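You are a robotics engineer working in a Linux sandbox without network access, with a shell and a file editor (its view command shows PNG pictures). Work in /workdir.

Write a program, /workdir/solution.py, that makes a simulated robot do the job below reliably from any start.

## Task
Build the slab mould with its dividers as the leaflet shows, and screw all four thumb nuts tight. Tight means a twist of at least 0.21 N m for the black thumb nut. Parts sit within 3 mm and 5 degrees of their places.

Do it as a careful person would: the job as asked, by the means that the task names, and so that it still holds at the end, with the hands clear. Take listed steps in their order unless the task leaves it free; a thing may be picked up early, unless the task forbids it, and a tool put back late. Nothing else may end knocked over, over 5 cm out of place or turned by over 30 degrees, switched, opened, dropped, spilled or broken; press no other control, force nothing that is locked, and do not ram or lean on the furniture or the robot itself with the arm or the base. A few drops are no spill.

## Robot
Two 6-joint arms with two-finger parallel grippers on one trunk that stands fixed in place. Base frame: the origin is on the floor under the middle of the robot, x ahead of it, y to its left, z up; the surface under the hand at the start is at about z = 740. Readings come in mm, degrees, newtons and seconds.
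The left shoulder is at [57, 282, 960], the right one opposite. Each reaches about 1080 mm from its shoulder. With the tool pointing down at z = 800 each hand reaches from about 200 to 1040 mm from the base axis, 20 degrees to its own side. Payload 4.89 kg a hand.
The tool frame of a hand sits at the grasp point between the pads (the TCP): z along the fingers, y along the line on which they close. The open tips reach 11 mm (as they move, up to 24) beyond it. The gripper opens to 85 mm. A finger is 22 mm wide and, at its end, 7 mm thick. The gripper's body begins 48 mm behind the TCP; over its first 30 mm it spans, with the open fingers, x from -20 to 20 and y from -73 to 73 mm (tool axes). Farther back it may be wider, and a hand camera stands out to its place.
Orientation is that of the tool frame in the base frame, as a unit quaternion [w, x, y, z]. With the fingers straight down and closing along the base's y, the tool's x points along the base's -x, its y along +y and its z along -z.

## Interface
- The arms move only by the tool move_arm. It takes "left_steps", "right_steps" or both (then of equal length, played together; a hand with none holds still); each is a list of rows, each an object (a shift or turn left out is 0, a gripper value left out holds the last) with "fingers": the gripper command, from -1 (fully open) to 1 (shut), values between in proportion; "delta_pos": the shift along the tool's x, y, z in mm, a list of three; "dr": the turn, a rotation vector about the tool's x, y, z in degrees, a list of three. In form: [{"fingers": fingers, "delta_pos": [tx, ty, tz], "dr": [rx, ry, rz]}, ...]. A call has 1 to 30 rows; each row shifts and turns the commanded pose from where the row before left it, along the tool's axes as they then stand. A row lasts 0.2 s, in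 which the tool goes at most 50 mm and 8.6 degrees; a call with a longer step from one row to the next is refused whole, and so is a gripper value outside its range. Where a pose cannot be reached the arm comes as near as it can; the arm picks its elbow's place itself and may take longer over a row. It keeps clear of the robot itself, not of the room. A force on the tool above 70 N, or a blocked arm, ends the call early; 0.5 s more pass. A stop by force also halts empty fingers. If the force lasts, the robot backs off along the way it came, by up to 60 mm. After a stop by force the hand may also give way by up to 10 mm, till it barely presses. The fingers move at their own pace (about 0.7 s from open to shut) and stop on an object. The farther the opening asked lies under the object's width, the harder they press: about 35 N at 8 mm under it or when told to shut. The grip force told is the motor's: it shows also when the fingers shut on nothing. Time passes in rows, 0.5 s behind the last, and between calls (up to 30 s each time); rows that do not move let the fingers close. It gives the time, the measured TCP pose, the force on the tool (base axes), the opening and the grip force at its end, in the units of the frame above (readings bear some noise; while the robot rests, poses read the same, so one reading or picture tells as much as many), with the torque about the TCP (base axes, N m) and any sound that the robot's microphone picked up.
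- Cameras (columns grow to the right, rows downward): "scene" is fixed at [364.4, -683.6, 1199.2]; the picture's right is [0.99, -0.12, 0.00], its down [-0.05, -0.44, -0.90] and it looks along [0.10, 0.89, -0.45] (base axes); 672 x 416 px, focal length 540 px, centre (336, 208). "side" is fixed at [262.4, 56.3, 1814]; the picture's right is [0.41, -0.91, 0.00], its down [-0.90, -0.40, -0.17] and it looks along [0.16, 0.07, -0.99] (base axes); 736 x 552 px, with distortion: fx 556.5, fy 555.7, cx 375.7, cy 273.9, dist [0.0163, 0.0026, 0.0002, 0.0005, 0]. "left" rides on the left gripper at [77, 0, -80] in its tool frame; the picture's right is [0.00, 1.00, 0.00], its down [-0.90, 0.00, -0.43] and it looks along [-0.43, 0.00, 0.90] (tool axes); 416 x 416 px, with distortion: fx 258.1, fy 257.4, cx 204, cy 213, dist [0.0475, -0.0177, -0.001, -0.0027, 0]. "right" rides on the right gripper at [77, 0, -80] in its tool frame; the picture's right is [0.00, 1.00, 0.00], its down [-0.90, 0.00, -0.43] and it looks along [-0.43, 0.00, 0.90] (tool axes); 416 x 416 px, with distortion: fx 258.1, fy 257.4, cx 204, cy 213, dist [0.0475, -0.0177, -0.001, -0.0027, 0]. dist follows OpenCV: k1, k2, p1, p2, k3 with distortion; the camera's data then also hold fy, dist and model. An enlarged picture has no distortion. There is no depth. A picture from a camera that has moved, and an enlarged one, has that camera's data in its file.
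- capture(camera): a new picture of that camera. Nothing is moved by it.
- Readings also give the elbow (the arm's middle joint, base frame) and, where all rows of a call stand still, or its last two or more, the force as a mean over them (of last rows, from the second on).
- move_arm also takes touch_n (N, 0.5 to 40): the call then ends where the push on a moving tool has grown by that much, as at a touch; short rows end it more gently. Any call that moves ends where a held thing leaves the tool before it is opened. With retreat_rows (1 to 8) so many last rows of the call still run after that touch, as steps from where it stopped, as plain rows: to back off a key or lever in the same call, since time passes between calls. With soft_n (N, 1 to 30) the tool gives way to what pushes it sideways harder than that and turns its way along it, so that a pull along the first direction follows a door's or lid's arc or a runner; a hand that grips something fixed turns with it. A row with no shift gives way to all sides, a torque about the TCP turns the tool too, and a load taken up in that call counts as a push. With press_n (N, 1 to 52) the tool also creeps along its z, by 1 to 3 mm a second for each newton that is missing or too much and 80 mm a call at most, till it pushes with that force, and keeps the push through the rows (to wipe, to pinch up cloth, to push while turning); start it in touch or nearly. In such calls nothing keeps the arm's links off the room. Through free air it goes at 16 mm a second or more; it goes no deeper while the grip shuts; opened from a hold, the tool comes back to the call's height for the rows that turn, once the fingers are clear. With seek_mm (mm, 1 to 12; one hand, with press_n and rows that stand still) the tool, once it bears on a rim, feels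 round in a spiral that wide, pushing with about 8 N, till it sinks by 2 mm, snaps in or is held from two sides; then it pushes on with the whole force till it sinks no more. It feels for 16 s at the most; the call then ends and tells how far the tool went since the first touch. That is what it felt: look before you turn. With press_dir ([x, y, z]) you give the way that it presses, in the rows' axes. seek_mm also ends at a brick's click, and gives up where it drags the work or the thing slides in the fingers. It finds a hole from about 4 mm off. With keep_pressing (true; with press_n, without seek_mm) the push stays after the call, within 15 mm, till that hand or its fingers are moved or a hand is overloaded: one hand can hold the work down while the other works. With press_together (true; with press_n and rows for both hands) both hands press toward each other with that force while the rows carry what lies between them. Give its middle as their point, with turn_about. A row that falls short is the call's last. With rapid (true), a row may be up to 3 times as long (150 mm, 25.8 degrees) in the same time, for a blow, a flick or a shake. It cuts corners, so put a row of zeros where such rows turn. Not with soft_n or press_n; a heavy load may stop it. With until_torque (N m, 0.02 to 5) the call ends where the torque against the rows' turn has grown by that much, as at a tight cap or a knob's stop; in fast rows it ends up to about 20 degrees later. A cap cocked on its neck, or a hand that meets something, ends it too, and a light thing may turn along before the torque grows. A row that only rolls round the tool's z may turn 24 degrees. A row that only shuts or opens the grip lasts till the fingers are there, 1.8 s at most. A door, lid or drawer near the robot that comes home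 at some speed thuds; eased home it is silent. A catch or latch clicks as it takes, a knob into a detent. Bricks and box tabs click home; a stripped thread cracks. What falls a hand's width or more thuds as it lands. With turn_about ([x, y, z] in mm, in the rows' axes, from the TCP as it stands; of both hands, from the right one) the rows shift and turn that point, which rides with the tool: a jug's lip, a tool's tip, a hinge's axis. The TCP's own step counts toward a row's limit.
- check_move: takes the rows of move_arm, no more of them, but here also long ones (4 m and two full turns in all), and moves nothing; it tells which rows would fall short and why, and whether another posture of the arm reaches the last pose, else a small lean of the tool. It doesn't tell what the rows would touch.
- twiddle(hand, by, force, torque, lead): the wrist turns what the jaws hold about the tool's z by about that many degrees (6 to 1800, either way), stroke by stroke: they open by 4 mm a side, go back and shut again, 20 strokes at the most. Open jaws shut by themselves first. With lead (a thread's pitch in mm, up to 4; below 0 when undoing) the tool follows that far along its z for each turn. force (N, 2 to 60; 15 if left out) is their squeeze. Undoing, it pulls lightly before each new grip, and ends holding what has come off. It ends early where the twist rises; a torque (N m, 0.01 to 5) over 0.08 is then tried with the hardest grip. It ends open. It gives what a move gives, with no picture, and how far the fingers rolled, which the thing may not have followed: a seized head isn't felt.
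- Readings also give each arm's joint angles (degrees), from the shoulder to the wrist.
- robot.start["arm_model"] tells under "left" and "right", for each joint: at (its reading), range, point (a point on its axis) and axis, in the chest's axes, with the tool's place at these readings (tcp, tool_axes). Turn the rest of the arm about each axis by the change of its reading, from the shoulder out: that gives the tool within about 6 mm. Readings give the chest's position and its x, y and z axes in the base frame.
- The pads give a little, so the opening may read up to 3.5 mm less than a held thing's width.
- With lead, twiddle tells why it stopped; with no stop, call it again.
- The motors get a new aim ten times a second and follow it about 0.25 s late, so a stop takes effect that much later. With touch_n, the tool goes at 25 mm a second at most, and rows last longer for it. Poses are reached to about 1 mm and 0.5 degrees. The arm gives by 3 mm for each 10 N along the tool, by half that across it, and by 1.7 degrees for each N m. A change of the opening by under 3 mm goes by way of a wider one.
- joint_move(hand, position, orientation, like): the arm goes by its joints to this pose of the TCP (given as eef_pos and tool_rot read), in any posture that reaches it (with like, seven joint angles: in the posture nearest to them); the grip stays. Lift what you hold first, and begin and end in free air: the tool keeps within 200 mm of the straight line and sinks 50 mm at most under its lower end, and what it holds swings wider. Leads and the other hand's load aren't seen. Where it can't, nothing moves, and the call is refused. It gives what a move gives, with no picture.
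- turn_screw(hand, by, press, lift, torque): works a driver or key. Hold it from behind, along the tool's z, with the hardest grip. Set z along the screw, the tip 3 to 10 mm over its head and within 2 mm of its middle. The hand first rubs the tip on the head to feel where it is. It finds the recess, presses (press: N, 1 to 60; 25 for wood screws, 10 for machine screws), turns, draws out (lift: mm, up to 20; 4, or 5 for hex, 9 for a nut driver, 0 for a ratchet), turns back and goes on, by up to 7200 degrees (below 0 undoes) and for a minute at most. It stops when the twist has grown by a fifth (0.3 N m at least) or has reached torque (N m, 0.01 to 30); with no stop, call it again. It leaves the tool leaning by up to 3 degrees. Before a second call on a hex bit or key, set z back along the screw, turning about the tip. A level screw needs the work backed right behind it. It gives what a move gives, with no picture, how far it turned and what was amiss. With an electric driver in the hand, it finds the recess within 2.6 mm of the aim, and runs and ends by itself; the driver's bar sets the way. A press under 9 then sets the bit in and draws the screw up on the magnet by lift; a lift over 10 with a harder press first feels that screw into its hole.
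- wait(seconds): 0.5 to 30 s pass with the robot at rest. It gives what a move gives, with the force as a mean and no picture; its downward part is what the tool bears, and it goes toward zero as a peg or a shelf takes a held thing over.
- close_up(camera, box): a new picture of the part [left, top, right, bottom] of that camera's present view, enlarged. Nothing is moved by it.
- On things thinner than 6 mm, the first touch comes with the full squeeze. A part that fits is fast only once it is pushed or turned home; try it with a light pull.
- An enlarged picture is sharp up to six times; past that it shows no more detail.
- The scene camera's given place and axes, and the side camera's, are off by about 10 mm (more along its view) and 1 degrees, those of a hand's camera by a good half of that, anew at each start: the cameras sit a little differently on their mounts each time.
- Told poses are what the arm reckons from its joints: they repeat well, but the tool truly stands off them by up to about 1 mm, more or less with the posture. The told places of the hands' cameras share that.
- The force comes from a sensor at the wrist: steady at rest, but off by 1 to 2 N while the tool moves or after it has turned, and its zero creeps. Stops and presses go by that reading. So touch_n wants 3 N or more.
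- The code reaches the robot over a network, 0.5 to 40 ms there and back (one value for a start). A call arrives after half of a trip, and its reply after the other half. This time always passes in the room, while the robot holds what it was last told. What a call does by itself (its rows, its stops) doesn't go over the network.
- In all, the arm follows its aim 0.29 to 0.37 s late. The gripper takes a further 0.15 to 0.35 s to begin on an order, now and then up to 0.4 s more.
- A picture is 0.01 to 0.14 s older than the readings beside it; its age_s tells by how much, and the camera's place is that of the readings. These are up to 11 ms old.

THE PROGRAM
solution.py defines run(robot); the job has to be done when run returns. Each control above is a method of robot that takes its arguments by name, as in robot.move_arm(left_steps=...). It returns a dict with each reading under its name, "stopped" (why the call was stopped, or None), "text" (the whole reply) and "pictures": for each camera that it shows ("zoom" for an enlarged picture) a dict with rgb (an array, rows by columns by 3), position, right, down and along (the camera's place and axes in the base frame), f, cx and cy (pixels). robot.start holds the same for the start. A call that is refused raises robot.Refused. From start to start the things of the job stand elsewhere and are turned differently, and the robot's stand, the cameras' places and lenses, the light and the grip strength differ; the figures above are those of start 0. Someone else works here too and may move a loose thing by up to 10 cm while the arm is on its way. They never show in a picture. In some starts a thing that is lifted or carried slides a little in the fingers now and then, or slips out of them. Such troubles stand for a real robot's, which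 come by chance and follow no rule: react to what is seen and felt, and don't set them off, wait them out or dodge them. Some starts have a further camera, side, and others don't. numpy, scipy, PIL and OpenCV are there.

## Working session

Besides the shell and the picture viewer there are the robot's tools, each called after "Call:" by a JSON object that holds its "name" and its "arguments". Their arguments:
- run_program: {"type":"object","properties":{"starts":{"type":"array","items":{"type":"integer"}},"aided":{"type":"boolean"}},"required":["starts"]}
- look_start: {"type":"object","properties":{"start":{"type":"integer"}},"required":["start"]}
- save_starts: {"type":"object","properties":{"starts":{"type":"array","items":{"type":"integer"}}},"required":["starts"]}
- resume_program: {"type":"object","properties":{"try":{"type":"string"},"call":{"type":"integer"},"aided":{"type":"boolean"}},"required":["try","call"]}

Start 0 reads:
time: 0.0
left_eef_pos: [697.8, 272.4, 1018.9]
left_tool_rot: [0.0, 0.001, 1.0, -0.001]
left_force: [0.0, 0.0, 0.0]
left_wrist_torque: [0.0, 0.0, 0.0]
left_finger_gap: 85.3
left_grip_force: 0.1
left_joint angles: [1.2, 22.1, 0.0, 81.6, 103.7, 89.9, 1.1]
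left_elbow: [219.9, 410.0, 1354.1]
right_eef_pos: [534.4, -168.9, 1046.2]
right_tool_rot: [0.0, 0.0, 1.0, 0.0]
right_force: [0.0, 0.0, 0.0]
right_wrist_torque: [0.0, 0.0, 0.0]
right_finger_gap: 85.3
right_grip_force: 0.1
right_joint angles: [13.4, 5.3, 0.0, 98.7, 104.0, 90.0, 13.4]
right_elbow: [96.9, -404.0, 1383.1]
chest position: [0.1, -0.0, 959.9]
chest axes: [[1.0, 0.0, 0.0], [0.0, 1.0, 0.0], [0.0, 0.0, 1.0]]
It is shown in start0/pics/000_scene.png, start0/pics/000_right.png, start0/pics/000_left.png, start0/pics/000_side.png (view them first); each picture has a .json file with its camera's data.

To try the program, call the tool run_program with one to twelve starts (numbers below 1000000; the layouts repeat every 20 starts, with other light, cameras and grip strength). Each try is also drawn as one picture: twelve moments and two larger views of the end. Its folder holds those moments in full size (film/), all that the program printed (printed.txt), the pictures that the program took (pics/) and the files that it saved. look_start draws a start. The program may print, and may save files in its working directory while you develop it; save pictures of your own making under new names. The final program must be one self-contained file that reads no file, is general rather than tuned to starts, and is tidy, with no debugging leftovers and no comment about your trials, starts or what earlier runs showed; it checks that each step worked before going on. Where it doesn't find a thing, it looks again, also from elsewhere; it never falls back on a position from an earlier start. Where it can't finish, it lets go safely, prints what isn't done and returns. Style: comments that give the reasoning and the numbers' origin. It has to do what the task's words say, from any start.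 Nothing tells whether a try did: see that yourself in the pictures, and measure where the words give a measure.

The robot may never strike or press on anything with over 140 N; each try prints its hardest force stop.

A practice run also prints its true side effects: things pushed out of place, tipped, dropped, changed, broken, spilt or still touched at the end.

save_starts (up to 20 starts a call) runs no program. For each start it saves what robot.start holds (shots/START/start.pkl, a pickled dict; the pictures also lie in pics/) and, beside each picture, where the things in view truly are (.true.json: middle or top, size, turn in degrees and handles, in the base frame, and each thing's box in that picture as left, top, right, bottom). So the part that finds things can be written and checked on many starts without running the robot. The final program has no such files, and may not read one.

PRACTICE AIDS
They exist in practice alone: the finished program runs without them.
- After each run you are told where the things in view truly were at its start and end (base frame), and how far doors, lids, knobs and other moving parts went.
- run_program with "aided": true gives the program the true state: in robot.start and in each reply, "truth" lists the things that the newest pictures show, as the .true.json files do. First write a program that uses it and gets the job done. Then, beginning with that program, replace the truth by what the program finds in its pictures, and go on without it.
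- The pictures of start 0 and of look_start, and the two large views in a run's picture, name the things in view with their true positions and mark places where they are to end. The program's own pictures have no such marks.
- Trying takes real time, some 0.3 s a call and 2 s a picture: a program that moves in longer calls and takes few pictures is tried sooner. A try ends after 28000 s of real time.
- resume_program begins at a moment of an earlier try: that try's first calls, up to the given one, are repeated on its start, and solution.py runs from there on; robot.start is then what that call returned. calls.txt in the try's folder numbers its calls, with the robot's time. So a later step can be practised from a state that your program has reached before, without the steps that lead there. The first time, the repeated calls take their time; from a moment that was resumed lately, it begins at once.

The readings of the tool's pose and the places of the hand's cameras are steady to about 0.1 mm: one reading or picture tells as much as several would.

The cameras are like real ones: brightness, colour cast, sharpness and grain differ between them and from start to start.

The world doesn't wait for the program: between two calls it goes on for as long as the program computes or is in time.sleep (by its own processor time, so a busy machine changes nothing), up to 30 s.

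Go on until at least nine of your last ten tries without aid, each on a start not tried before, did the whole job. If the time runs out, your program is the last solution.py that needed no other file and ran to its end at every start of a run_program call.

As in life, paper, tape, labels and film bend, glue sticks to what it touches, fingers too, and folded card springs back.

```bash
cd /workdir; ls -laR . | head -100; nproc; free -g; python3 -c "import numpy, scipy, cv2, PIL; print(numpy.__version__, scipy.__version__, cv2.__version__, PIL.__version__)"; for f in start0/pics/*.json; do echo $f; cat $f; echo; done
```

```text
.:
total 16
drwxr-xr-x  4 agent agent 4096 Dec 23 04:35 .
drwxr-xr-x 22 root  root  4096 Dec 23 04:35 ..
drwxr-xr-x  2 agent agent 4096 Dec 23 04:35 pics
drwxr-xr-x  3 agent agent 4096 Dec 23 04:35 start0

./pics:
total 8
drwxr-xr-x 2 agent agent 4096 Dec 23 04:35 .
drwxr-xr-x 4 agent agent 4096 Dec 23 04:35 ..

./start0:
total 12
drwxr-xr-x 3 agent agent 4096 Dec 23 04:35 .
drwxr-xr-x 4 agent agent 4096 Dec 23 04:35 ..
drwxr-xr-x 2 agent agent 4096 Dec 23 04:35 pics

./start0/pics:
total 1508
drwxr-xr-x 2 agent agent   4096 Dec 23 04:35 .
drwxr-xr-x 3 agent agent   4096 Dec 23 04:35 ..
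-rw-r--r-- 1 agent agent    270 Jan  1  1970 000_left.json
-rw-r--r-- 1 agent agent 265330 Jan  1  1970 000_left.png
-rw-r--r-- 1 agent agent    274 Jan  1  1970 000_right.json
-rw-r--r-- 1 agent agent 247063 Jan  1  1970 000_right.png
-rw-r--r-- 1 agent agent    197 Jan  1  1970 000_scene.json
-rw-r--r-- 1 agent agent 385313 Jan  1  1970 000_scene.png
-rw-r--r-- 1 agent agent    271 Jan  1  1970 000_side.json
-rw-r--r-- 1 agent agent 611250 Jan  1  1970 000_side.png
2
               total        used        free      shared  buff/cache   available
Mem:               3           0           3           0           0           3
Swap:              0           0           0
2.3.5 1.16.1 4.12.0 12.3.0
start0/pics/000_left.json
{"position": [620.5, 272.6, 1098.5], "right": [0.0005, 1.0, 0.0005], "down": [0.903, -0.0007, 0.4297], "along": [0.4297, 0.0002, -0.903], "f": 258.1, "cx": 204.0, "cy": 213.0, "fy": 257.4, "dist": [0.0475, -0.0177, -0.001, -0.0027, 0], "model": "radial", "age_s": 0.107}
start0/pics/000_right.json
{"position": [457.1, -168.8, 1126.5], "right": [-0.0003, 1.0, 0.0018], "down": [0.9028, -0.0005, 0.4301], "along": [0.4301, 0.0017, -0.9028], "f": 258.1, "cx": 204.0, "cy": 213.0, "fy": 257.4, "dist": [0.0475, -0.0177, -0.001, -0.0027, 0], "model": "radial", "age_s": 0.097}
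start0/pics/000_scene.json
{"position": [364.4, -683.6, 1199.2], "right": [0.9932, -0.1162, 0.0], "down": [-0.0518, -0.4423, -0.8954], "along": [0.1041, 0.8893, -0.4453], "f": 539.5, "cx": 336.0, "cy": 208.0, "age_s": 0.106}
start0/pics/000_side.json
{"position": [262.4, 56.3, 1814.0], "right": [0.4053, -0.9142, 0.0], "down": [-0.9006, -0.3993, -0.1718], "along": [0.157, 0.0696, -0.9851], "f": 556.5, "cx": 375.7, "cy": 273.9, "fy": 555.7, "dist": [0.0163, 0.0026, 0.0002, 0.0005, 0], "model": "radial", "age_s": 0.123}
```

View /workdir/start0/pics/000_scene.png

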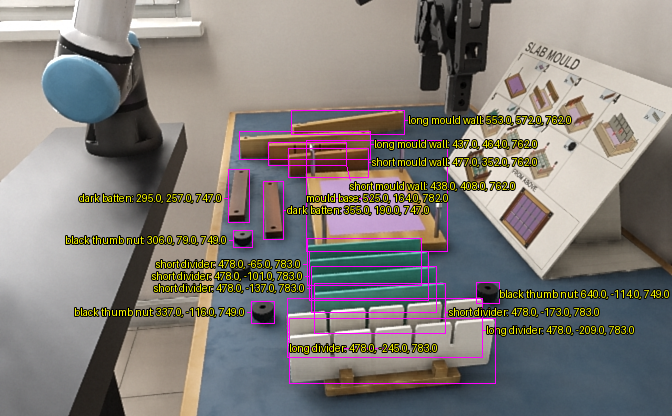

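View /workdir/start0/pics/000_right.png

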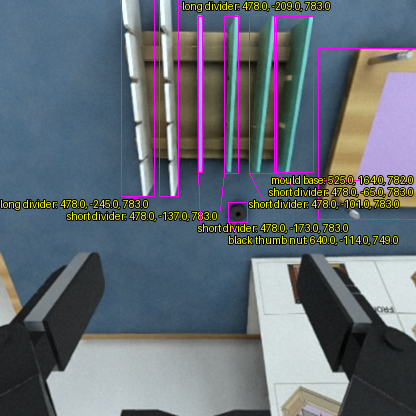

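View /workdir/start0/pics/000_left.png

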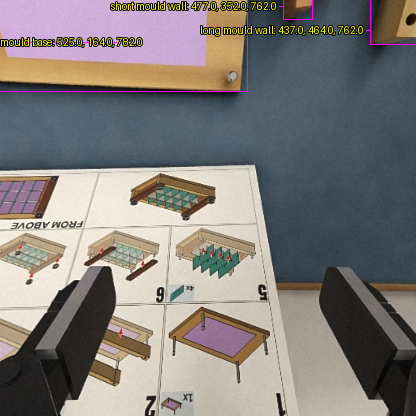

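View /workdir/start0/pics/000_side.png

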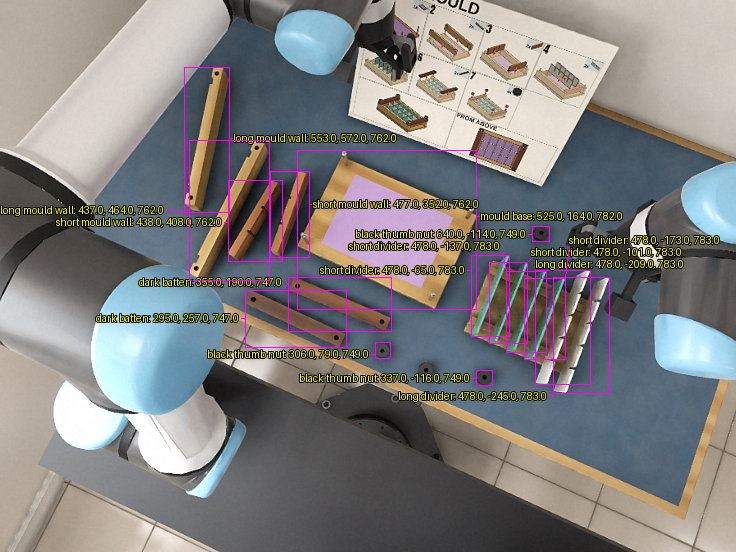

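Call:
{"name": "save_starts", "arguments": {"starts": [0,1,2,3,4,5,6,7,8,9,10,11,12,13,14,15,16,17,18,19]}}

```text
shots/0: start.pkl, pics/000_scene.true.json, pics/000_right.true.json, pics/000_left.true.json, pics/000_side.true.json
shots/1: start.pkl, pics/000_scene.true.json, pics/000_right.true.json, pics/000_left.true.json, pics/000_side.true.json
shots/2: start.pkl, pics/000_scene.true.json, pics/000_right.true.json, pics/000_left.true.json, pics/000_side.true.json
shots/3: start.pkl, pics/000_scene.true.json, pics/000_right.true.json, pics/000_left.true.json, pics/000_side.true.json
shots/4: start.pkl, pics/000_scene.true.json, pics/000_right.true.json, pics/000_left.true.json, pics/000_side.true.json
shots/5: start.pkl, pics/000_scene.true.json, pics/000_right.true.json, pics/000_left.true.json, pics/000_side.true.json
shots/6: start.pkl, pics/000_scene.true.json, pics/000_right.true.json, pics/000_left.true.json, pics/000_side.true.json
shots/7: start.pkl, pics/000_scene.true.json, pics/000_right.true.json, pics/000_left.true.json, pics/000_side.true.json
shots/8: start.pkl, pics/000_scene.true.json, pics/000_right.true.json, pics/000_left.true.json, pics/000_side.true.json
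shots/9: start.pkl, pics/000_scene.true.json, pics/000_right.true.json, pics/000_left.true.json, pics/000_side.true.json
shots/10: start.pkl, pics/000_scene.true.json, pics/000_right.true.json, pics/000_left.true.json, pics/000_side.true.json
shots/11: start.pkl, pics/000_scene.true.json, pics/000_right.true.json, pics/000_left.true.json, pics/000_side.true.json
shots/12: start.pkl, pics/000_scene.true.json, pics/000_right.true.json, pics/000_left.true.json, pics/000_side.true.json
shots/13: start.pkl, pics/000_scene.true.json, pics/000_right.true.json, pics/000_left.true.json, pics/000_side.true.json
shots/14: start.pkl, pics/000_scene.true.json, pics/000_right.true.json, pics/000_left.true.json, pics/000_side.true.json
shots/15: start.pkl, pics/000_scene.true.json, pics/000_right.true.json, pics/000_left.true.json, pics/000_side.true.json
shots/16: start.pkl, pics/000_scene.true.json, pics/000_right.true.json, pics/000_left.true.json, pics/000_side.true.json
shots/17: start.pkl, pics/000_scene.true.json, pics/000_right.true.json, pics/000_left.true.json, pics/000_side.true.json
shots/18: start.pkl, pics/000_scene.true.json, pics/000_right.true.json, pics/000_left.true.json, pics/000_side.true.json
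shots/19: start.pkl, pics/000_scene.true.json, pics/000_right.true.json, pics/000_left.true.json, pics/000_side.true.json
```

```bash
cd /workdir; ls -R shots/0; cat shots/0/pics/000_side.true.json; echo; python3 -c "
import pickle
s=pickle.load(open('shots/0/start.pkl','rb'))
for k,v in s.items():
    if k=='pictures':
        for c,p in v.items(): print(c,{a:(b if a!='rgb' else b.shape) for a,b in p.items()})
    else: print(k,':',v)
"
```

```text
shots/0:
pics
start.pkl

shots/0/pics:
000_left.json
000_left.png
000_left.true.json
000_right.json
000_right.png
000_right.true.json
000_scene.json
000_scene.png
000_scene.true.json
000_side.json
000_side.png
000_side.true.json
{"time_s": 0.0, "things": [{"name": "mould base", "centre": [525.0, 164.0, 782.0], "size": [296.0, 204.0, 84.0], "yaw": -91.0, "tilt": 0, "foot_top_z": [740.0, 824.0], "box": [297, 150, 476, 309]}, {"name": "long mould wall", "centre": [553.0, 572.0, 762.0], "size": [292.0, 20.0, 45.0], "yaw": 15.0, "tilt": 0, "foot_top_z": [740.0, 785.0], "box": [184, 67, 229, 212]}, {"name": "short mould wall", "centre": [438.0, 408.0, 762.0], "size": [15.0, 167.0, 45.0], "yaw": -94.0, "tilt": 0, "foot_top_z": [740.0, 785.0], "box": [228, 180, 282, 261]}, {"name": "long divider", "centre": [478.0, -209.0, 783.0], "size": [223.0, 4.0, 62.0], "yaw": 0.0, "tilt": 0, "foot_top_z": [752.0, 814.0], "box": [535, 270, 590, 384]}, {"name": "dark batten", "centre": [355.0, 190.0, 747.0], "size": [28.0, 204.0, 14.0], "yaw": 1.0, "tilt": 0, "foot_top_z": [740.0, 754.0], "box": [288, 277, 391, 331]}, {"name": "long mould wall", "centre": [437.0, 464.0, 762.0], "size": [292.0, 20.0, 45.0], "yaw": 0.0, "tilt": 0, "foot_top_z": [740.0, 785.0], "box": [189, 140, 269, 280]}, {"name": "short mould wall", "centre": [477.0, 352.0, 762.0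], "size": [15.0, 167.0, 45.0], "yaw": 96.0, "tilt": 0, "foot_top_z": [740.0, 785.0], "box": [270, 171, 309, 257]}, {"name": "long divider", "centre": [478.0, -245.0, 783.0], "size": [223.0, 4.0, 62.0], "yaw": 0.0, "tilt": 0, "foot_top_z": [752.0, 814.0], "box": [553, 277, 609, 393]}, {"name": "dark batten", "centre": [295.0, 257.0, 747.0], "size": [28.0, 204.0, 14.0], "yaw": 179.0, "tilt": 0, "foot_top_z": [740.0, 754.0], "box": [245, 290, 346, 347]}, {"name": "short divider", "centre": [478.0, -65.0, 783.0], "size": [157.0, 4.0, 62.0], "yaw": 0.0, "tilt": 0, "foot_top_z": [752.0, 814.0], "box": [471, 255, 509, 336]}, {"name": "short divider", "centre": [478.0, -101.0, 783.0], "size": [157.0, 4.0, 62.0], "yaw": 0.0, "tilt": 0, "foot_top_z": [752.0, 814.0], "box": [489, 262, 527, 343]}, {"name": "short divider", "centre": [478.0, -137.0, 783.0], "size": [157.0, 4.0, 62.0], "yaw": 0.0, "tilt": 0, "foot_top_z": [752.0, 814.0], "box": [506, 271, 546, 352]}, {"name": "short divider", "centre": [478.0, -173.0, 783.0], "size": [157.0, 4.0, 62.0], "yaw": 0.0, "tilt": 0, "foot_top_z": [752.0, 814.0], "box": [524, 278, 565, 359]}, {"name": "black thumb nut", "centre": [640.0, -114.0, 749.0], "size": [29.0, 29.0, 18.0], "yaw": -38.0, "tilt": 0, "foot_top_z": [740.0, 758.0], "box": [532, 226, 549, 241]}, {"name": "black thumb nut", "centre": [306.0, 79.0, 749.0], "size": [29.0, 29.0, 18.0], "yaw": -176.0, "tilt": 0, "foot_top_z": [740.0, 758.0], "box": [375, 342, 390, 358]}, {"name": "black thumb nut", "centre": [337.0, -116.0, 749.0], "size": [29.0, 29.0, 18.0], "yaw": -6.0, "tilt": 0, "foot_top_z": [740.0, 758.0], "box": [476, 370, 492, 385]}]}
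stopped : None
text : time: 0.0
left_eef_pos: [697.8, 272.4, 1018.9]
left_tool_rot: [0.0, 0.001, 1.0, -0.001]
left_force: [0.0, 0.0, 0.0]
left_wrist_torque: [0.0, 0.0, 0.0]
left_finger_gap: 85.3
left_grip_force: 0.1
left_joint angles: [1.2, 22.1, 0.0, 81.6, 103.7, 89.9, 1.1]
left_elbow: [219.9, 410.0, 1354.1]
right_eef_pos: [534.4, -168.9, 1046.2]
right_tool_rot: [0.0, 0.0, 1.0, 0.0]
right_force: [0.0, 0.0, 0.0]
right_wrist_torque: [0.0, 0.0, 0.0]
right_finger_gap: 85.3
right_grip_force: 0.1
right_joint angles: [13.4, 5.3, 0.0, 98.7, 104.0, 90.0, 13.4]
right_elbow: [96.9, -404.0, 1383.1]
chest position: [0.1, -0.0, 959.9]
chest axes: [[1.0, 0.0, 0.0], [0.0, 1.0, 0.0], [0.0, 0.0, 1.0]]
time : 0.0
left_eef_pos : [697.8, 272.4, 1018.9]
left_tool_rot : [0.0, 0.001, 1.0, -0.001]
left_force : [0.0, 0.0, 0.0]
left_wrist_torque : [0.0, 0.0, 0.0]
left_finger_gap : 85.3
left_grip_force : 0.1
left_joint angles : [1.2, 22.1, 0.0, 81.6, 103.7, 89.9, 1.1]
left_elbow : [219.9, 410.0, 1354.1]
right_eef_pos : [534.4, -168.9, 1046.2]
right_tool_rot : [0.0, 0.0, 1.0, 0.0]
right_force : [0.0, 0.0, 0.0]
right_wrist_torque : [0.0, 0.0, 0.0]
right_finger_gap : 85.3
right_grip_force : 0.1
right_joint angles : [13.4, 5.3, 0.0, 98.7, 104.0, 90.0, 13.4]
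right_elbow : [96.9, -404.0, 1383.1]
chest position : [0.1, -0.0, 959.9]
chest axes : [[1.0, 0.0, 0.0], [0.0, 1.0, 0.0], [0.0, 0.0, 1.0]]
scene {'position': array([ 364.4, -683.6, 1199.2]), 'right': array([ 0.9932, -0.1162,  0.    ]), 'down': array([-0.0518, -0.4423, -0.8954]), 'along': array([ 0.1041,  0.8893, -0.4453]), 'f': 539.5, 'cx': 336.0, 'cy': 208.0, 'age_s': 0.106, 'rgb': (416, 672, 3)}
right {'position': array([ 457.1, -168.8, 1126.5]), 'right': array([-3.0e-04,  1.0e+00,  1.8e-03]), 'down': array([ 9.028e-01, -5.000e-04,  4.301e-01]), 'along': array([ 0.4301,  0.0017, -0.9028]), 'f': 258.1, 'cx': 204.0, 'cy': 213.0, 'fy': 257.4, 'dist': array([ 0.0475, -0.0177, -0.001 , -0.0027,  0.    ]), 'model': 'radial', 'age_s': 0.097, 'rgb': (416, 416, 3)}
left {'position': array([ 620.5,  272.6, 1098.5]), 'right': array([5.e-04, 1.e+00, 5.e-04]), 'down': array([ 9.030e-01, -7.000e-04,  4.297e-01]), 'along': array([ 4.297e-01,  2.000e-04, -9.030e-01]), 'f': 258.1, 'cx': 204.0, 'cy': 213.0, 'fy': 257.4, 'dist': array([ 0.0475, -0.0177, -0.001 , -0.0027,  0.    ]), 'model': 'radial', 'age_s': 0.107, 'rgb': (416, 416, 3)}
side {'position': array([ 262.4,   56.3, 1814. ]), 'right': array([ 0.4053, -0.9142,  0.    ]), 'down': array([-0.9006, -0.3993, -0.1718]), 'along': array([ 0.157 ,  0.0696, -0.9851]), 'f': 556.5, 'cx': 375.7, 'cy': 273.9, 'fy': 555.7, 'dist': array([0.0163, 0.0026, 0.0002, 0.0005, 0.    ]), 'model': 'radial', 'age_s': 0.123, 'rgb': (552, 736, 3)}
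arm_model : {'left': {'at': [1.18, 22.09, 0.0, 81.61, 103.72, 89.92, 1.13], 'range': [[-170.0, 170.0], [-95.0, 112.0], [0.0, 0.0], [2.0, 164.0], [-66.0, 273.0], [-170.0, 170.0], [-175.0, 175.0]], 'point': [[60.0, 420.0, 0.0], [57.2, 282.0, 0.0], [57.2, 282.0, 0.0], [219.7, 409.7, 393.8], [600.4, 401.8, 300.9], [597.8, 274.9, 300.9], [697.8, 272.7, 200.9]], 'axis': [[0.0, 0.0, -1.0], [0.0206, 0.9998, 0.0], [0.0, 0.0, 0.0], [0.0206, 0.9998, 0.0], [-0.0206, -0.9998, 0.0], [0.9998, -0.0206, 0.0003], [-0.0003, 0.0013, 1.0]], 'slides': [False, False, False, False, False, False, False], 'tcp': [697.9, 272.5, 58.9], 'tool_axes': [[-1.0, 0.0009, -0.0003], [0.0009, 1.0, -0.0013], [0.0003, -0.0013, -1.0]]}, 'right': {'at': [13.43, 5.35, 0.0, 98.67, 104.03, 89.98, 13.44], 'range': [[-170.0, 170.0], [-95.0, 112.0], [0.0, 0.0], [2.0, 164.0], [-66.0, 273.0], [-170.0, 170.0], [-175.0, 175.0]], 'point': [[60.0, -420.0, 0.0], [27.9, -285.8, 0.0], [27.9, -285.8, 0.0], [96.9, -404.0, 423.1], [466.8, -315.6, 328.2], [437.3, -192.1, 328.2], [534.6, -168.9, 228.2]], 'axis': [[0.0, 0.0, 1.0], [-0.2323, 0.9726, 0.0], [0.0, 0.0, 0.0], [-0.2323, 0.9726, 0.0], [0.2323, -0.9726, 0.0], [-0.9726, -0.2323, -0.0001], [0.0001, 0.0003, -1.0]], 'slides': [False, False, False, False, False, False, False], 'tcp': [534.6, -168.8, 86.1], 'tool_axes': [[-1.0, 0.0002, -0.0001], [0.0002, 1.0, 0.0003], [0.0001, 0.0003, -1.0]]}}
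```

```bash
cd /workdir; mkdir -p dev view; cat > dev/summ.py <<'E'
import json,glob,pickle,numpy as np
for s in range(20):
    st=pickle.load(open(f'shots/{s}/start.pkl','rb'))
    th={}
    for f in glob.glob(f'shots/{s}/pics/*.true.json'):
        for t in json.load(open(f))['things']:
            th[(t['name'],tuple(t['centre']))]=t
    print('== start',s,list(st['pictures']),'chest',st['chest position'],st['chest axes'][0],'L',st['left_eef_pos'],st['left_tool_rot'],'R',st['right_eef_pos'],st['right_tool_rot'])
    for k in sorted(th):
        t=th[k]; print('   ',t['name'],t['centre'],t['size'],t['yaw'],t['tilt'], {a:b for a,b in t.items() if a not in('name','centre','size','yaw','tilt','box','foot_top_z')} or '')
E
python3 dev/summ.py | head -220
```

```text
== start 0 ['scene', 'right', 'left', 'side'] chest [0.1, -0.0, 959.9] [1.0, 0.0, 0.0] L [697.8, 272.4, 1018.9] [0.0, 0.001, 1.0, -0.001] R [534.4, -168.9, 1046.2] [0.0, 0.0, 1.0, 0.0]
    black thumb nut [306.0, 79.0, 749.0] [29.0, 29.0, 18.0] -176.0 0 
    black thumb nut [337.0, -116.0, 749.0] [29.0, 29.0, 18.0] -6.0 0 
    black thumb nut [640.0, -114.0, 749.0] [29.0, 29.0, 18.0] -38.0 0 
    dark batten [295.0, 257.0, 747.0] [28.0, 204.0, 14.0] 179.0 0 
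    dark batten [355.0, 190.0, 747.0] [28.0, 204.0, 14.0] 1.0 0 
    long divider [478.0, -245.0, 783.0] [223.0, 4.0, 62.0] 0.0 0 
    long divider [478.0, -209.0, 783.0] [223.0, 4.0, 62.0] 0.0 0 
    long mould wall [437.0, 464.0, 762.0] [292.0, 20.0, 45.0] 0.0 0 
    long mould wall [553.0, 572.0, 762.0] [292.0, 20.0, 45.0] 15.0 0 
    mould base [525.0, 164.0, 782.0] [296.0, 204.0, 84.0] -91.0 0 
    short divider [478.0, -173.0, 783.0] [157.0, 4.0, 62.0] 0.0 0 
    short divider [478.0, -137.0, 783.0] [157.0, 4.0, 62.0] 0.0 0 
    short divider [478.0, -101.0, 783.0] [157.0, 4.0, 62.0] 0.0 0 
    short divider [478.0, -65.0, 783.0] [157.0, 4.0, 62.0] 0.0 0 
    short mould wall [438.0, 408.0, 762.0] [15.0, 167.0, 45.0] -94.0 0 
    short mould wall [477.0, 352.0, 762.0] [15.0, 167.0, 45.0] 96.0 0 
== start 1 ['scene', 'right', 'left', 'side'] chest [0.0, 0.1, 960.1] [1.0, 0.0, 0.0] L [612.7, 297.2, 1039.2] [0.0, 0.0, 1.0, 0.0] R [655.2, -277.9, 1001.8] [0.0, -0.002, 1.0, 0.0]
    black thumb nut [363.0, -163.0, 749.0] [29.0, 29.0, 18.0] 146.0 0 
    black thumb nut [437.0, -38.0, 749.0] [29.0, 29.0, 18.0] 21.0 0 
    black thumb nut [706.0, -93.0, 749.0] [29.0, 29.0, 18.0] 48.0 0 
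    dark batten [364.0, 222.0, 747.0] [28.0, 204.0, 14.0] 4.0 0 
    dark batten [421.0, 232.0, 747.0] [28.0, 204.0, 14.0] 179.0 0 
    long divider [528.0, -249.0, 783.0] [223.0, 4.0, 62.0] 6.0 0 
    long divider [531.0, -285.0, 783.0] [223.0, 4.0, 62.0] 6.0 0 
    long mould wall [504.0, 617.0, 762.0] [292.0, 20.0, 45.0] -166.0 0 
    long mould wall [512.0, 518.0, 762.0] [292.0, 20.0, 45.0] 0.0 0 
    mould base [614.0, 119.0, 782.0] [296.0, 204.0, 84.0] 94.0 0 
    short divider [513.0, -106.0, 783.0] [157.0, 4.0, 62.0] 6.0 0 
    short divider [516.0, -141.0, 783.0] [157.0, 4.0, 62.0] 6.0 0 
    short divider [520.0, -177.0, 783.0] [157.0, 4.0, 62.0] 6.0 0 
    short divider [524.0, -213.0, 783.0] [157.0, 4.0, 62.0] 6.0 0 
    short mould wall [455.0, 421.0, 762.0] [15.0, 167.0, 45.0] 99.0 0 
    short mould wall [566.0, 354.0, 762.0] [15.0, 167.0, 45.0] -102.0 0 
== start 2 ['scene', 'right', 'left', 'side'] chest [0.0, 0.1, 960.0] [1.0, 0.0, 0.0] L [655.7, 321.2, 1089.4] [-0.001, 0.0, 1.0, 0.0] R [566.0, -232.4, 1023.3] [0.0, 0.0, 1.0, 0.0]
    black thumb nut [426.0, -88.0, 749.0] [29.0, 29.0, 18.0] -149.0 0 
    black thumb nut [428.0, -7.0, 749.0] [29.0, 29.0, 18.0] 115.0 0 
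    black thumb nut [450.0, -150.0, 749.0] [29.0, 29.0, 18.0] 72.0 0 
    dark batten [411.0, 236.0, 747.0] [28.0, 204.0, 14.0] 179.0 0 
    dark batten [469.0, 195.0, 747.0] [28.0, 204.0, 14.0] -4.0 0 
    long divider [644.0, -301.0, 783.0] [223.0, 4.0, 62.0] -7.0 0 
    long divider [648.0, -265.0, 783.0] [223.0, 4.0, 62.0] -7.0 0 
    long mould wall [697.0, 396.0, 762.0] [292.0, 20.0, 45.0] 179.0 0 
    long mould wall [712.0, 520.0, 762.0] [292.0, 20.0, 45.0] -9.0 0 
    mould base [633.0, 91.0, 782.0] [296.0, 204.0, 84.0] -99.0 0 
    short divider [653.0, -229.0, 783.0] [157.0, 4.0, 62.0] -7.0 0 
    short divider [657.0, -194.0, 783.0] [157.0, 4.0, 62.0] -7.0 0 
    short divider [661.0, -158.0, 783.0] [157.0, 4.0, 62.0] -7.0 0 
    short divider [665.0, -122.0, 783.0] [157.0, 4.0, 62.0] -7.0 0 
    short mould wall [465.0, 449.0, 762.0] [15.0, 167.0, 45.0] 160.0 0 
    short mould wall [612.0, 304.0, 762.0] [15.0, 167.0, 45.0] -86.0 0 
== start 3 ['scene', 'right', 'left', 'side'] chest [-0.0, 0.1, 959.9] [1.0, 0.0004, 0.0] L [687.2, 269.8, 1050.6] [0.001, 0.0, 1.0, 0.0] R [567.4, -347.2, 1082.3] [0.001, 0.0, 1.0, 0.0]
    black thumb nut [329.0, -87.0, 749.0] [29.0, 29.0, 18.0] -138.0 0 
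    black thumb nut [337.0, -342.0, 749.0] [29.0, 29.0, 18.0] 107.0 0 
    black thumb nut [384.0, -173.0, 749.0] [29.0, 29.0, 18.0] 52.0 0 
    dark batten [306.0, 173.0, 747.0] [28.0, 204.0, 14.0] 8.0 0 
    dark batten [374.0, 157.0, 747.0] [28.0, 204.0, 14.0] 0.0 0 
    long divider [530.0, -306.0, 783.0] [223.0, 4.0, 62.0] -3.0 0 
    long divider [532.0, -270.0, 783.0] [223.0, 4.0, 62.0] -3.0 0 
    long mould wall [487.0, 411.0, 762.0] [292.0, 20.0, 45.0] -3.0 0 
    long mould wall [534.0, 489.0, 762.0] [292.0, 20.0, 45.0] 14.0 0 
    mould base [533.0, 97.0, 782.0] [296.0, 204.0, 84.0] -80.0 0 
    short divider [534.0, -235.0, 783.0] [157.0, 4.0, 62.0] -3.0 0 
    short divider [536.0, -199.0, 783.0] [157.0, 4.0, 62.0] -3.0 0 
    short divider [538.0, -163.0, 783.0] [157.0, 4.0, 62.0] -3.0 0 
    short divider [540.0, -127.0, 783.0] [157.0, 4.0, 62.0] -3.0 0 
    short mould wall [488.0, 290.0, 762.0] [15.0, 167.0, 45.0] -90.0 0 
    short mould wall [543.0, 348.0, 762.0] [15.0, 167.0, 45.0] 79.0 0 
== start 4 ['scene', 'right', 'left', 'side'] chest [-0.2, 0.0, 960.1] [1.0, 0.0, 0.0] L [525.0, 196.9, 1015.1] [0.0, 0.0, 1.0, 0.0] R [522.3, -203.3, 1044.6] [0.0, 0.001, 1.0, 0.0]
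    black thumb nut [362.0, 31.0, 749.0] [29.0, 29.0, 18.0] -92.0 0 
    black thumb nut [382.0, -57.0, 749.0] [29.0, 29.0, 18.0] -88.0 0 
    black thumb nut [413.0, 301.0, 749.0] [29.0, 29.0, 18.0] -150.0 0 
    dark batten [342.0, 181.0, 747.0] [28.0, 204.0, 14.0] -7.0 0 
    dark batten [436.0, 120.0, 747.0] [28.0, 204.0, 14.0] 6.0 0 
    long divider [515.0, -261.0, 783.0] [223.0, 4.0, 62.0] 2.0 0 
    long divider [516.0, -297.0, 783.0] [223.0, 4.0, 62.0] 2.0 0 
    long mould wall [556.0, 412.0, 762.0] [292.0, 20.0, 45.0] -2.0 0 
    long mould wall [567.0, 356.0, 762.0] [292.0, 20.0, 45.0] -2.0 0 
    mould base [596.0, 69.0, 782.0] [296.0, 204.0, 84.0] -93.0 0 
    short divider [511.0, -117.0, 783.0] [157.0, 4.0, 62.0] 2.0 0 
    short divider [512.0, -153.0, 783.0] [157.0, 4.0, 62.0] 2.0 0 
    short divider [513.0, -189.0, 783.0] [157.0, 4.0, 62.0] 2.0 0 
    short divider [514.0, -225.0, 783.0] [157.0, 4.0, 62.0] 2.0 0 
    short mould wall [517.0, 253.0, 762.0] [15.0, 167.0, 45.0] -90.0 0 
    short mould wall [559.0, 304.0, 762.0] [15.0, 167.0, 45.0] -99.0 0 
== start 5 ['scene', 'right', 'left', 'side'] chest [0.2, 0.1, 959.9] [1.0, 0.0, 0.0] L [529.4, 184.4, 1014.5] [0.0, 0.0, 1.0, 0.0] R [586.6, -200.0, 1021.7] [0.0, 0.0, 1.0, 0.0]
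    black thumb nut [366.0, -193.0, 749.0] [29.0, 29.0, 18.0] -54.0 0 
    black thumb nut [422.0, -7.0, 749.0] [29.0, 29.0, 18.0] -180.0 0 
    black thumb nut [706.0, -61.0, 749.0] [29.0, 29.0, 18.0] 163.0 0 
    dark batten [373.0, 155.0, 747.0] [28.0, 204.0, 14.0] -175.0 0 
    dark batten [438.0, 161.0, 747.0] [28.0, 204.0, 14.0] 0.0 0 
    long divider [526.0, -226.0, 783.0] [223.0, 4.0, 62.0] 4.0 0 
    long divider [529.0, -262.0, 783.0] [223.0, 4.0, 62.0] 4.0 0 
    long mould wall [517.0, 450.0, 762.0] [292.0, 20.0, 45.0] 4.0 0 
    long mould wall [568.0, 576.0, 762.0] [292.0, 20.0, 45.0] -24.0 0 
    mould base [597.0, 137.0, 782.0] [296.0, 204.0, 84.0] -96.0 0 
    short divider [516.0, -82.0, 783.0] [157.0, 4.0, 62.0] 4.0 0 
    short divider [518.0, -118.0, 783.0] [157.0, 4.0, 62.0] 4.0 0 
    short divider [521.0, -154.0, 783.0] [157.0, 4.0, 62.0] 4.0 0 
    short divider [524.0, -190.0, 783.0] [157.0, 4.0, 62.0] 4.0 0 
    short mould wall [545.0, 393.0, 762.0] [15.0, 167.0, 45.0] -95.0 0 
    short mould wall [580.0, 329.0, 762.0] [15.0, 167.0, 45.0] -83.0 0 
== start 6 ['scene', 'right', 'left', 'side'] chest [-0.2, 0.1, 959.9] [1.0, 0.0, 0.0] L [688.4, 258.5, 1016.2] [0.0, 0.0, 1.0, 0.0] R [516.9, -293.9, 1060.8] [0.0, 0.0, 1.0, 0.0]
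    black thumb nut [357.0, -84.0, 749.0] [29.0, 29.0, 18.0] -84.0 0 
    black thumb nut [408.0, -263.0, 749.0] [29.0, 29.0, 18.0] 122.0 0 
    black thumb nut [428.0, 247.0, 749.0] [29.0, 29.0, 18.0] -41.0 0 
    dark batten [286.0, 86.0, 747.0] [28.0, 204.0, 14.0] -3.0 0 
    dark batten [358.0, 213.0, 747.0] [28.0, 204.0, 14.0] -9.0 0 
    long divider [531.0, -367.0, 783.0] [223.0, 4.0, 62.0] -9.0 0 
    long divider [536.0, -331.0, 783.0] [223.0, 4.0, 62.0] -9.0 0 
    long mould wall [431.0, 459.0, 762.0] [292.0, 20.0, 45.0] 17.0 0 
    long mould wall [599.0, 370.0, 762.0] [292.0, 20.0, 45.0] -1.0 0 
    mould base [535.0, 30.0, 782.0] [296.0, 204.0, 84.0] -97.0 0 
    short divider [542.0, -296.0, 783.0] [157.0, 4.0, 62.0] -9.0 0 
    short divider [547.0, -260.0, 783.0] [157.0, 4.0, 62.0] -9.0 0 
    short divider [553.0, -224.0, 783.0] [157.0, 4.0, 62.0] -9.0 0 
    short divider [558.0, -189.0, 783.0] [157.0, 4.0, 62.0] -9.0 0 
    short mould wall [550.0, 311.0, 762.0] [15.0, 167.0, 45.0] -79.0 0 
    short mould wall [562.0, 226.0, 762.0] [15.0, 167.0, 45.0] -88.0 0 
== start 7 ['scene', 'right', 'left', 'side'] chest [-0.1, -0.1, 960.1] [1.0, 0.0, 0.0] L [630.8, 365.4, 1032.3] [0.0, 0.0, 1.0, 0.0] R [519.5, -212.0, 1057.8] [0.001, 0.001, 1.0, 0.001]
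    black thumb nut [311.0, 72.0, 749.0] [29.0, 29.0, 18.0] 76.0 0 
    black thumb nut [322.0, -124.0, 749.0] [29.0, 29.0, 18.0] 151.0 0 
    black thumb nut [325.0, -201.0, 749.0] [29.0, 29.0, 18.0] -126.0 0 
    dark batten [241.0, 227.0, 747.0] [28.0, 204.0, 14.0] -5.0 0 
    dark batten [313.0, 316.0, 747.0] [28.0, 204.0, 14.0] -4.0 0 
    long divider [513.0, -256.0, 783.0] [223.0, 4.0, 62.0] -6.0 0 
    long divider [517.0, -220.0, 783.0] [223.0, 4.0, 62.0] -6.0 0 
    long mould wall [407.0, 518.0, 762.0] [292.0, 20.0, 45.0] 175.0 0 
    long mould wall [413.0, 459.0, 762.0] [292.0, 20.0, 45.0] 0.0 0 
    mould base [470.0, 131.0, 782.0] [296.0, 204.0, 84.0] -83.0 0 
    short divider [520.0, -184.0, 783.0] [157.0, 4.0, 62.0] -6.0 0 
    short divider [524.0, -148.0, 783.0] [157.0, 4.0, 62.0] -6.0 0 
    short divider [528.0, -112.0, 783.0] [157.0, 4.0, 62.0] -6.0 0 
    short divider [531.0, -77.0, 783.0] [157.0, 4.0, 62.0] -6.0 0 
    short mould wall [452.0, 316.0, 762.0] [15.0, 167.0, 45.0] -92.0 0 
    short mould wall [493.0, 383.0, 762.0] [15.0, 167.0, 45.0] -88.0 0 
== start 8 ['scene', 'right', 'left', 'side'] chest [0.1, -0.0, 960.0] [1.0, 0.0, 0.0] L [629.2, 134.3, 1061.0] [-0.001, 0.0, 1.0, 0.0] R [649.7, -443.5, 1103.3] [0.0, 0.0, 1.0, 0.0]
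    black thumb nut [273.0, -136.0, 749.0] [29.0, 29.0, 18.0] 26.0 0 
    black thumb nut [311.0, -35.0, 749.0] [29.0, 29.0, 18.0] -147.0 0 
    black thumb nut [343.0, -118.0, 749.0] [29.0, 29.0, 18.0] -26.0 0 
    dark batten [300.0, 170.0, 747.0] [28.0, 204.0, 14.0] -10.0 0 
    dark batten [369.0, 188.0, 747.0] [28.0, 204.0, 14.0] -3.0 0 
    long divider [489.0, -321.0, 783.0] [223.0, 4.0, 62.0] -3.0 0 
    long divider [491.0, -285.0, 783.0] [223.0, 4.0, 62.0] -3.0 0 
    long mould wall [493.0, 443.0, 762.0] [292.0, 20.0, 45.0] 9.0 0 
    long mould wall [507.0, 533.0, 762.0] [292.0, 20.0, 45.0] -171.0 0 
    mould base [511.0, 65.0, 782.0] [296.0, 204.0, 84.0] -90.0 0 
    short divider [493.0, -249.0, 783.0] [157.0, 4.0, 62.0] -3.0 0 
    short divider [496.0, -213.0, 783.0] [157.0, 4.0, 62.0] -3.0 0 
    short divider [498.0, -177.0, 783.0] [157.0, 4.0, 62.0] -3.0 0 
    short divider [500.0, -141.0, 783.0] [157.0, 4.0, 62.0] -3.0 0 
    short mould wall [485.0, 356.0, 762.0] [15.0, 167.0, 45.0] 83.0 0 
    short mould wall [492.0, 283.0, 762.0] [15.0, 167.0, 45.0] -105.0 0 
== start 9 ['scene', 'right', 'left', 'side'] chest [-0.2, -0.1, 960.0] [1.0, 0.0004, 0.0] L [647.7, 76.4, 1013.3] [0.001, 0.0, 1.0, 0.001] R [528.9, -426.4, 1016.7] [0.0, 0.0, 1.0, 0.0]
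    black thumb nut [314.0, -164.0, 749.0] [29.0, 29.0, 18.0] 164.0 0 
    black thumb nut [372.0, -123.0, 749.0] [29.0, 29.0, 18.0] -70.0 0 
    black thumb nut [427.0, -234.0, 749.0] [29.0, 29.0, 18.0] 27.0 0 
    dark batten [303.0, 55.0, 747.0] [28.0, 204.0, 14.0] 8.0 0 
    dark batten [376.0, 39.0, 747.0] [28.0, 204.0, 14.0] 0.0 0 
    long divider [548.0, -440.0, 783.0] [223.0, 4.0, 62.0] 0.0 0 
    long divider [548.0, -404.0, 783.0] [223.0, 4.0, 62.0] 0.0 0 
    long mould wall [519.0, 428.0, 762.0] [292.0, 20.0, 45.0] 179.0 0 
    long mould wall [562.0, 273.0, 762.0] [292.0, 20.0, 45.0] -161.0 0 
    mould base [560.0, -21.0, 782.0] [296.0, 204.0, 84.0] -89.0 0 
    short divider [548.0, -368.0, 783.0] [157.0, 4.0, 62.0] 0.0 0 
    short divider [548.0, -332.0, 783.0] [157.0, 4.0, 62.0] 0.0 0 
    short divider [548.0, -296.0, 783.0] [157.0, 4.0, 62.0] 0.0 0 
    short divider [548.0, -260.0, 783.0] [157.0, 4.0, 62.0] 0.0 0 
    short mould wall [497.0, 174.0, 762.0] [15.0, 167.0, 45.0] -94.0 0 
    short mould wall [603.0, 369.0, 762.0] [15.0, 167.0, 45.0] 100.0 0 
== start 10 ['scene', 'right', 'left', 'side'] chest [-0.0, 0.2, 960.0] [1.0, 0.0, 0.0] L [611.2, 354.2, 1083.0] [0.0, -0.001, 1.0, 0.0] R [545.8, -129.2, 1042.3] [0.0, 0.001, 1.0, 0.0]
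    black thumb nut [327.0, 109.0, 749.0] [29.0, 29.0, 18.0] 8.0 0 
    black thumb nut [341.0, -24.0, 749.0] [29.0, 29.0, 18.0] -71.0 0 
    black thumb nut [480.0, -18.0, 749.0] [29.0, 29.0, 18.0] 167.0 0 
    dark batten [351.0, 278.0, 747.0] [28.0, 204.0, 14.0] -1.0 0 
    dark batten [414.0, 197.0, 747.0] [28.0, 204.0, 14.0] -4.0 0 
    long divider [614.0, -155.0, 783.0] [223.0, 4.0, 62.0] 1.0 0 
    long divider [615.0, -191.0, 783.0] [223.0, 4.0, 62.0] 1.0 0 
    long mould wall [513.0, 555.0, 762.0] [292.0, 20.0, 45.0] -1.0 0 
    long mould wall [537.0, 478.0, 762.0] [292.0, 20.0, 45.0] -16.0 0 
    mould base [590.0, 181.0, 782.0] [296.0, 204.0, 84.0] -85.0 0 
    short divider [613.0, -47.0, 783.0] [157.0, 4.0, 62.0] 1.0 0 
    short divider [613.0, -11.0, 783.0] [157.0, 4.0, 62.0] 1.0 0 
    short divider [614.0, -119.0, 783.0] [157.0, 4.0, 62.0] 1.0 0 
    short divider [614.0, -83.0, 783.0] [157.0, 4.0, 62.0] 1.0 0 
    short mould wall [495.0, 657.0, 762.0] [15.0, 167.0, 45.0] -129.0 0 
    short mould wall [606.0, 386.0, 762.0] [15.0, 167.0, 45.0] -92.0 0 
== start 11 ['scene', 'right', 'left', 'side'] chest [0.1, 0.1, 960.0] [1.0, 0.0, 0.0] L [526.6, 192.1, 1021.3] [0.001, 0.001, 1.0, 0.001] R [533.9, -170.9, 1007.2] [0.0, -0.001, 1.0, 0.001]
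    black thumb nut [353.0, -52.0, 749.0] [29.0, 29.0, 18.0] 13.0 0 
    black thumb nut [367.0, 368.0, 749.0] [29.0, 29.0, 18.0] 40.0 0 
    black thumb nut [408.0, -55.0, 749.0] [29.0, 29.0, 18.0] 98.0 0 
    dark batten [295.0, 144.0, 747.0] [28.0, 204.0, 14.0] -9.0 0 
    dark batten [372.0, 166.0, 747.0] [28.0, 204.0, 14.0] -9.0 0 
    long divider [446.0, -325.0, 783.0] [223.0, 4.0, 62.0] -19.0 0 
    long divider [458.0, -291.0, 783.0] [223.0, 4.0, 62.0] -19.0 0 
    long mould wall [487.0, 445.0, 762.0] [292.0, 20.0, 45.0] -2.0 0 
    long mould wall [554.0, 382.0, 762.0] [292.0, 20.0, 45.0] -8.0 0 
    mould base [561.0, 107.0, 782.0] [296.0, 204.0, 84.0] 86.0 0 
    short divider [470.0, -257.0, 783.0] [157.0, 4.0, 62.0] -19.0 0 
    short divider [482.0, -223.0, 783.0] [157.0, 4.0, 62.0] -19.0 0 
    short divider [494.0, -190.0, 783.0] [157.0, 4.0, 62.0] -19.0 0 
    short divider [506.0, -156.0, 783.0] [157.0, 4.0, 62.0] -19.0 0 
    short mould wall [407.0, 536.0, 762.0] [15.0, 167.0, 45.0] 97.0 0 
    short mould wall [502.0, 290.0, 762.0] [15.0, 167.0, 45.0] 89.0 0 
== start 12 ['scene', 'right', 'left', 'side'] chest [0.0, -0.2, 960.1] [1.0, 0.0, 0.0] L [590.4, 187.1, 1021.4] [0.001, 0.0, 1.0, 0.0] R [660.0, -407.0, 1010.1] [0.0, 0.0, 1.0, 0.0]
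    black thumb nut [290.0, -146.0, 749.0] [29.0, 29.0, 18.0] -126.0 0 
    black thumb nut [303.0, -19.0, 749.0] [29.0, 29.0, 18.0] -122.0 0 
    black thumb nut [331.0, -292.0, 749.0] [29.0, 29.0, 18.0] 90.0 0 
    dark batten [312.0, 165.0, 747.0] [28.0, 204.0, 14.0] 0.0 0 
    dark batten [373.0, 100.0, 747.0] [28.0, 204.0, 14.0] 8.0 0 
    long divider [546.0, -341.0, 783.0] [223.0, 4.0, 62.0] -6.0 0 
    long divider [549.0, -305.0, 783.0] [223.0, 4.0, 62.0] -6.0 0 
    long mould wall [441.0, 479.0, 762.0] [292.0, 20.0, 45.0] -3.0 0 
    long mould wall [450.0, 405.0, 762.0] [292.0, 20.0, 45.0] 12.0 0 
    mould base [558.0, 74.0, 782.0] [296.0, 204.0, 84.0] -85.0 0 
    short divider [553.0, -269.0, 783.0] [157.0, 4.0, 62.0] -6.0 0 
    short divider [556.0, -233.0, 783.0] [157.0, 4.0, 62.0] -6.0 0 
    short divider [560.0, -198.0, 783.0] [157.0, 4.0, 62.0] -6.0 0 
    short divider [563.0, -162.0, 783.0] [157.0, 4.0, 62.0] -6.0 0 
    short mould wall [455.0, 555.0, 762.0] [15.0, 167.0, 45.0] -99.0 0 Exception ignored on flushing sys.stdout:
BrokenPipeError: [Errno 32] Broken pipe
```

```bash
cd /workdir; cat > dev/mont.py <<'E'
import pickle,numpy as np,cv2
for cam,cols,rng in(('scene',3,range(0,12)),('scene',3,range(12,20)),('side',3,range(20))):
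    ims=[]
    for s in rng:
        st=pickle.load(open(f'shots/{s}/start.pkl','rb'))
        if cam in st['pictures']:
            im=np.ascontiguousarray(st['pictures'][cam]['rgb'][:,:,::-1])
            im=cv2.resize(im,(672,416) if cam=='scene' else (600,450))
            cv2.putText(im,str(s),(5,25),0,0.9,(0,255,255),2)
            ims.append(im)
    while len(ims)%cols: ims.append(np.zeros_like(ims[0]))
    M=np.vstack([np.hstack(ims[i:i+cols]) for i in range(0,len(ims),cols)])
    cv2.imwrite(f'view/m_{cam}_{rng[0]}.jpg',M)
    print(cam,M.shape)
E
python3 dev/mont.py
```

```text
scene (1664, 2016, 3)
scene (1248, 2016, 3)
side (3150, 1800, 3)
```

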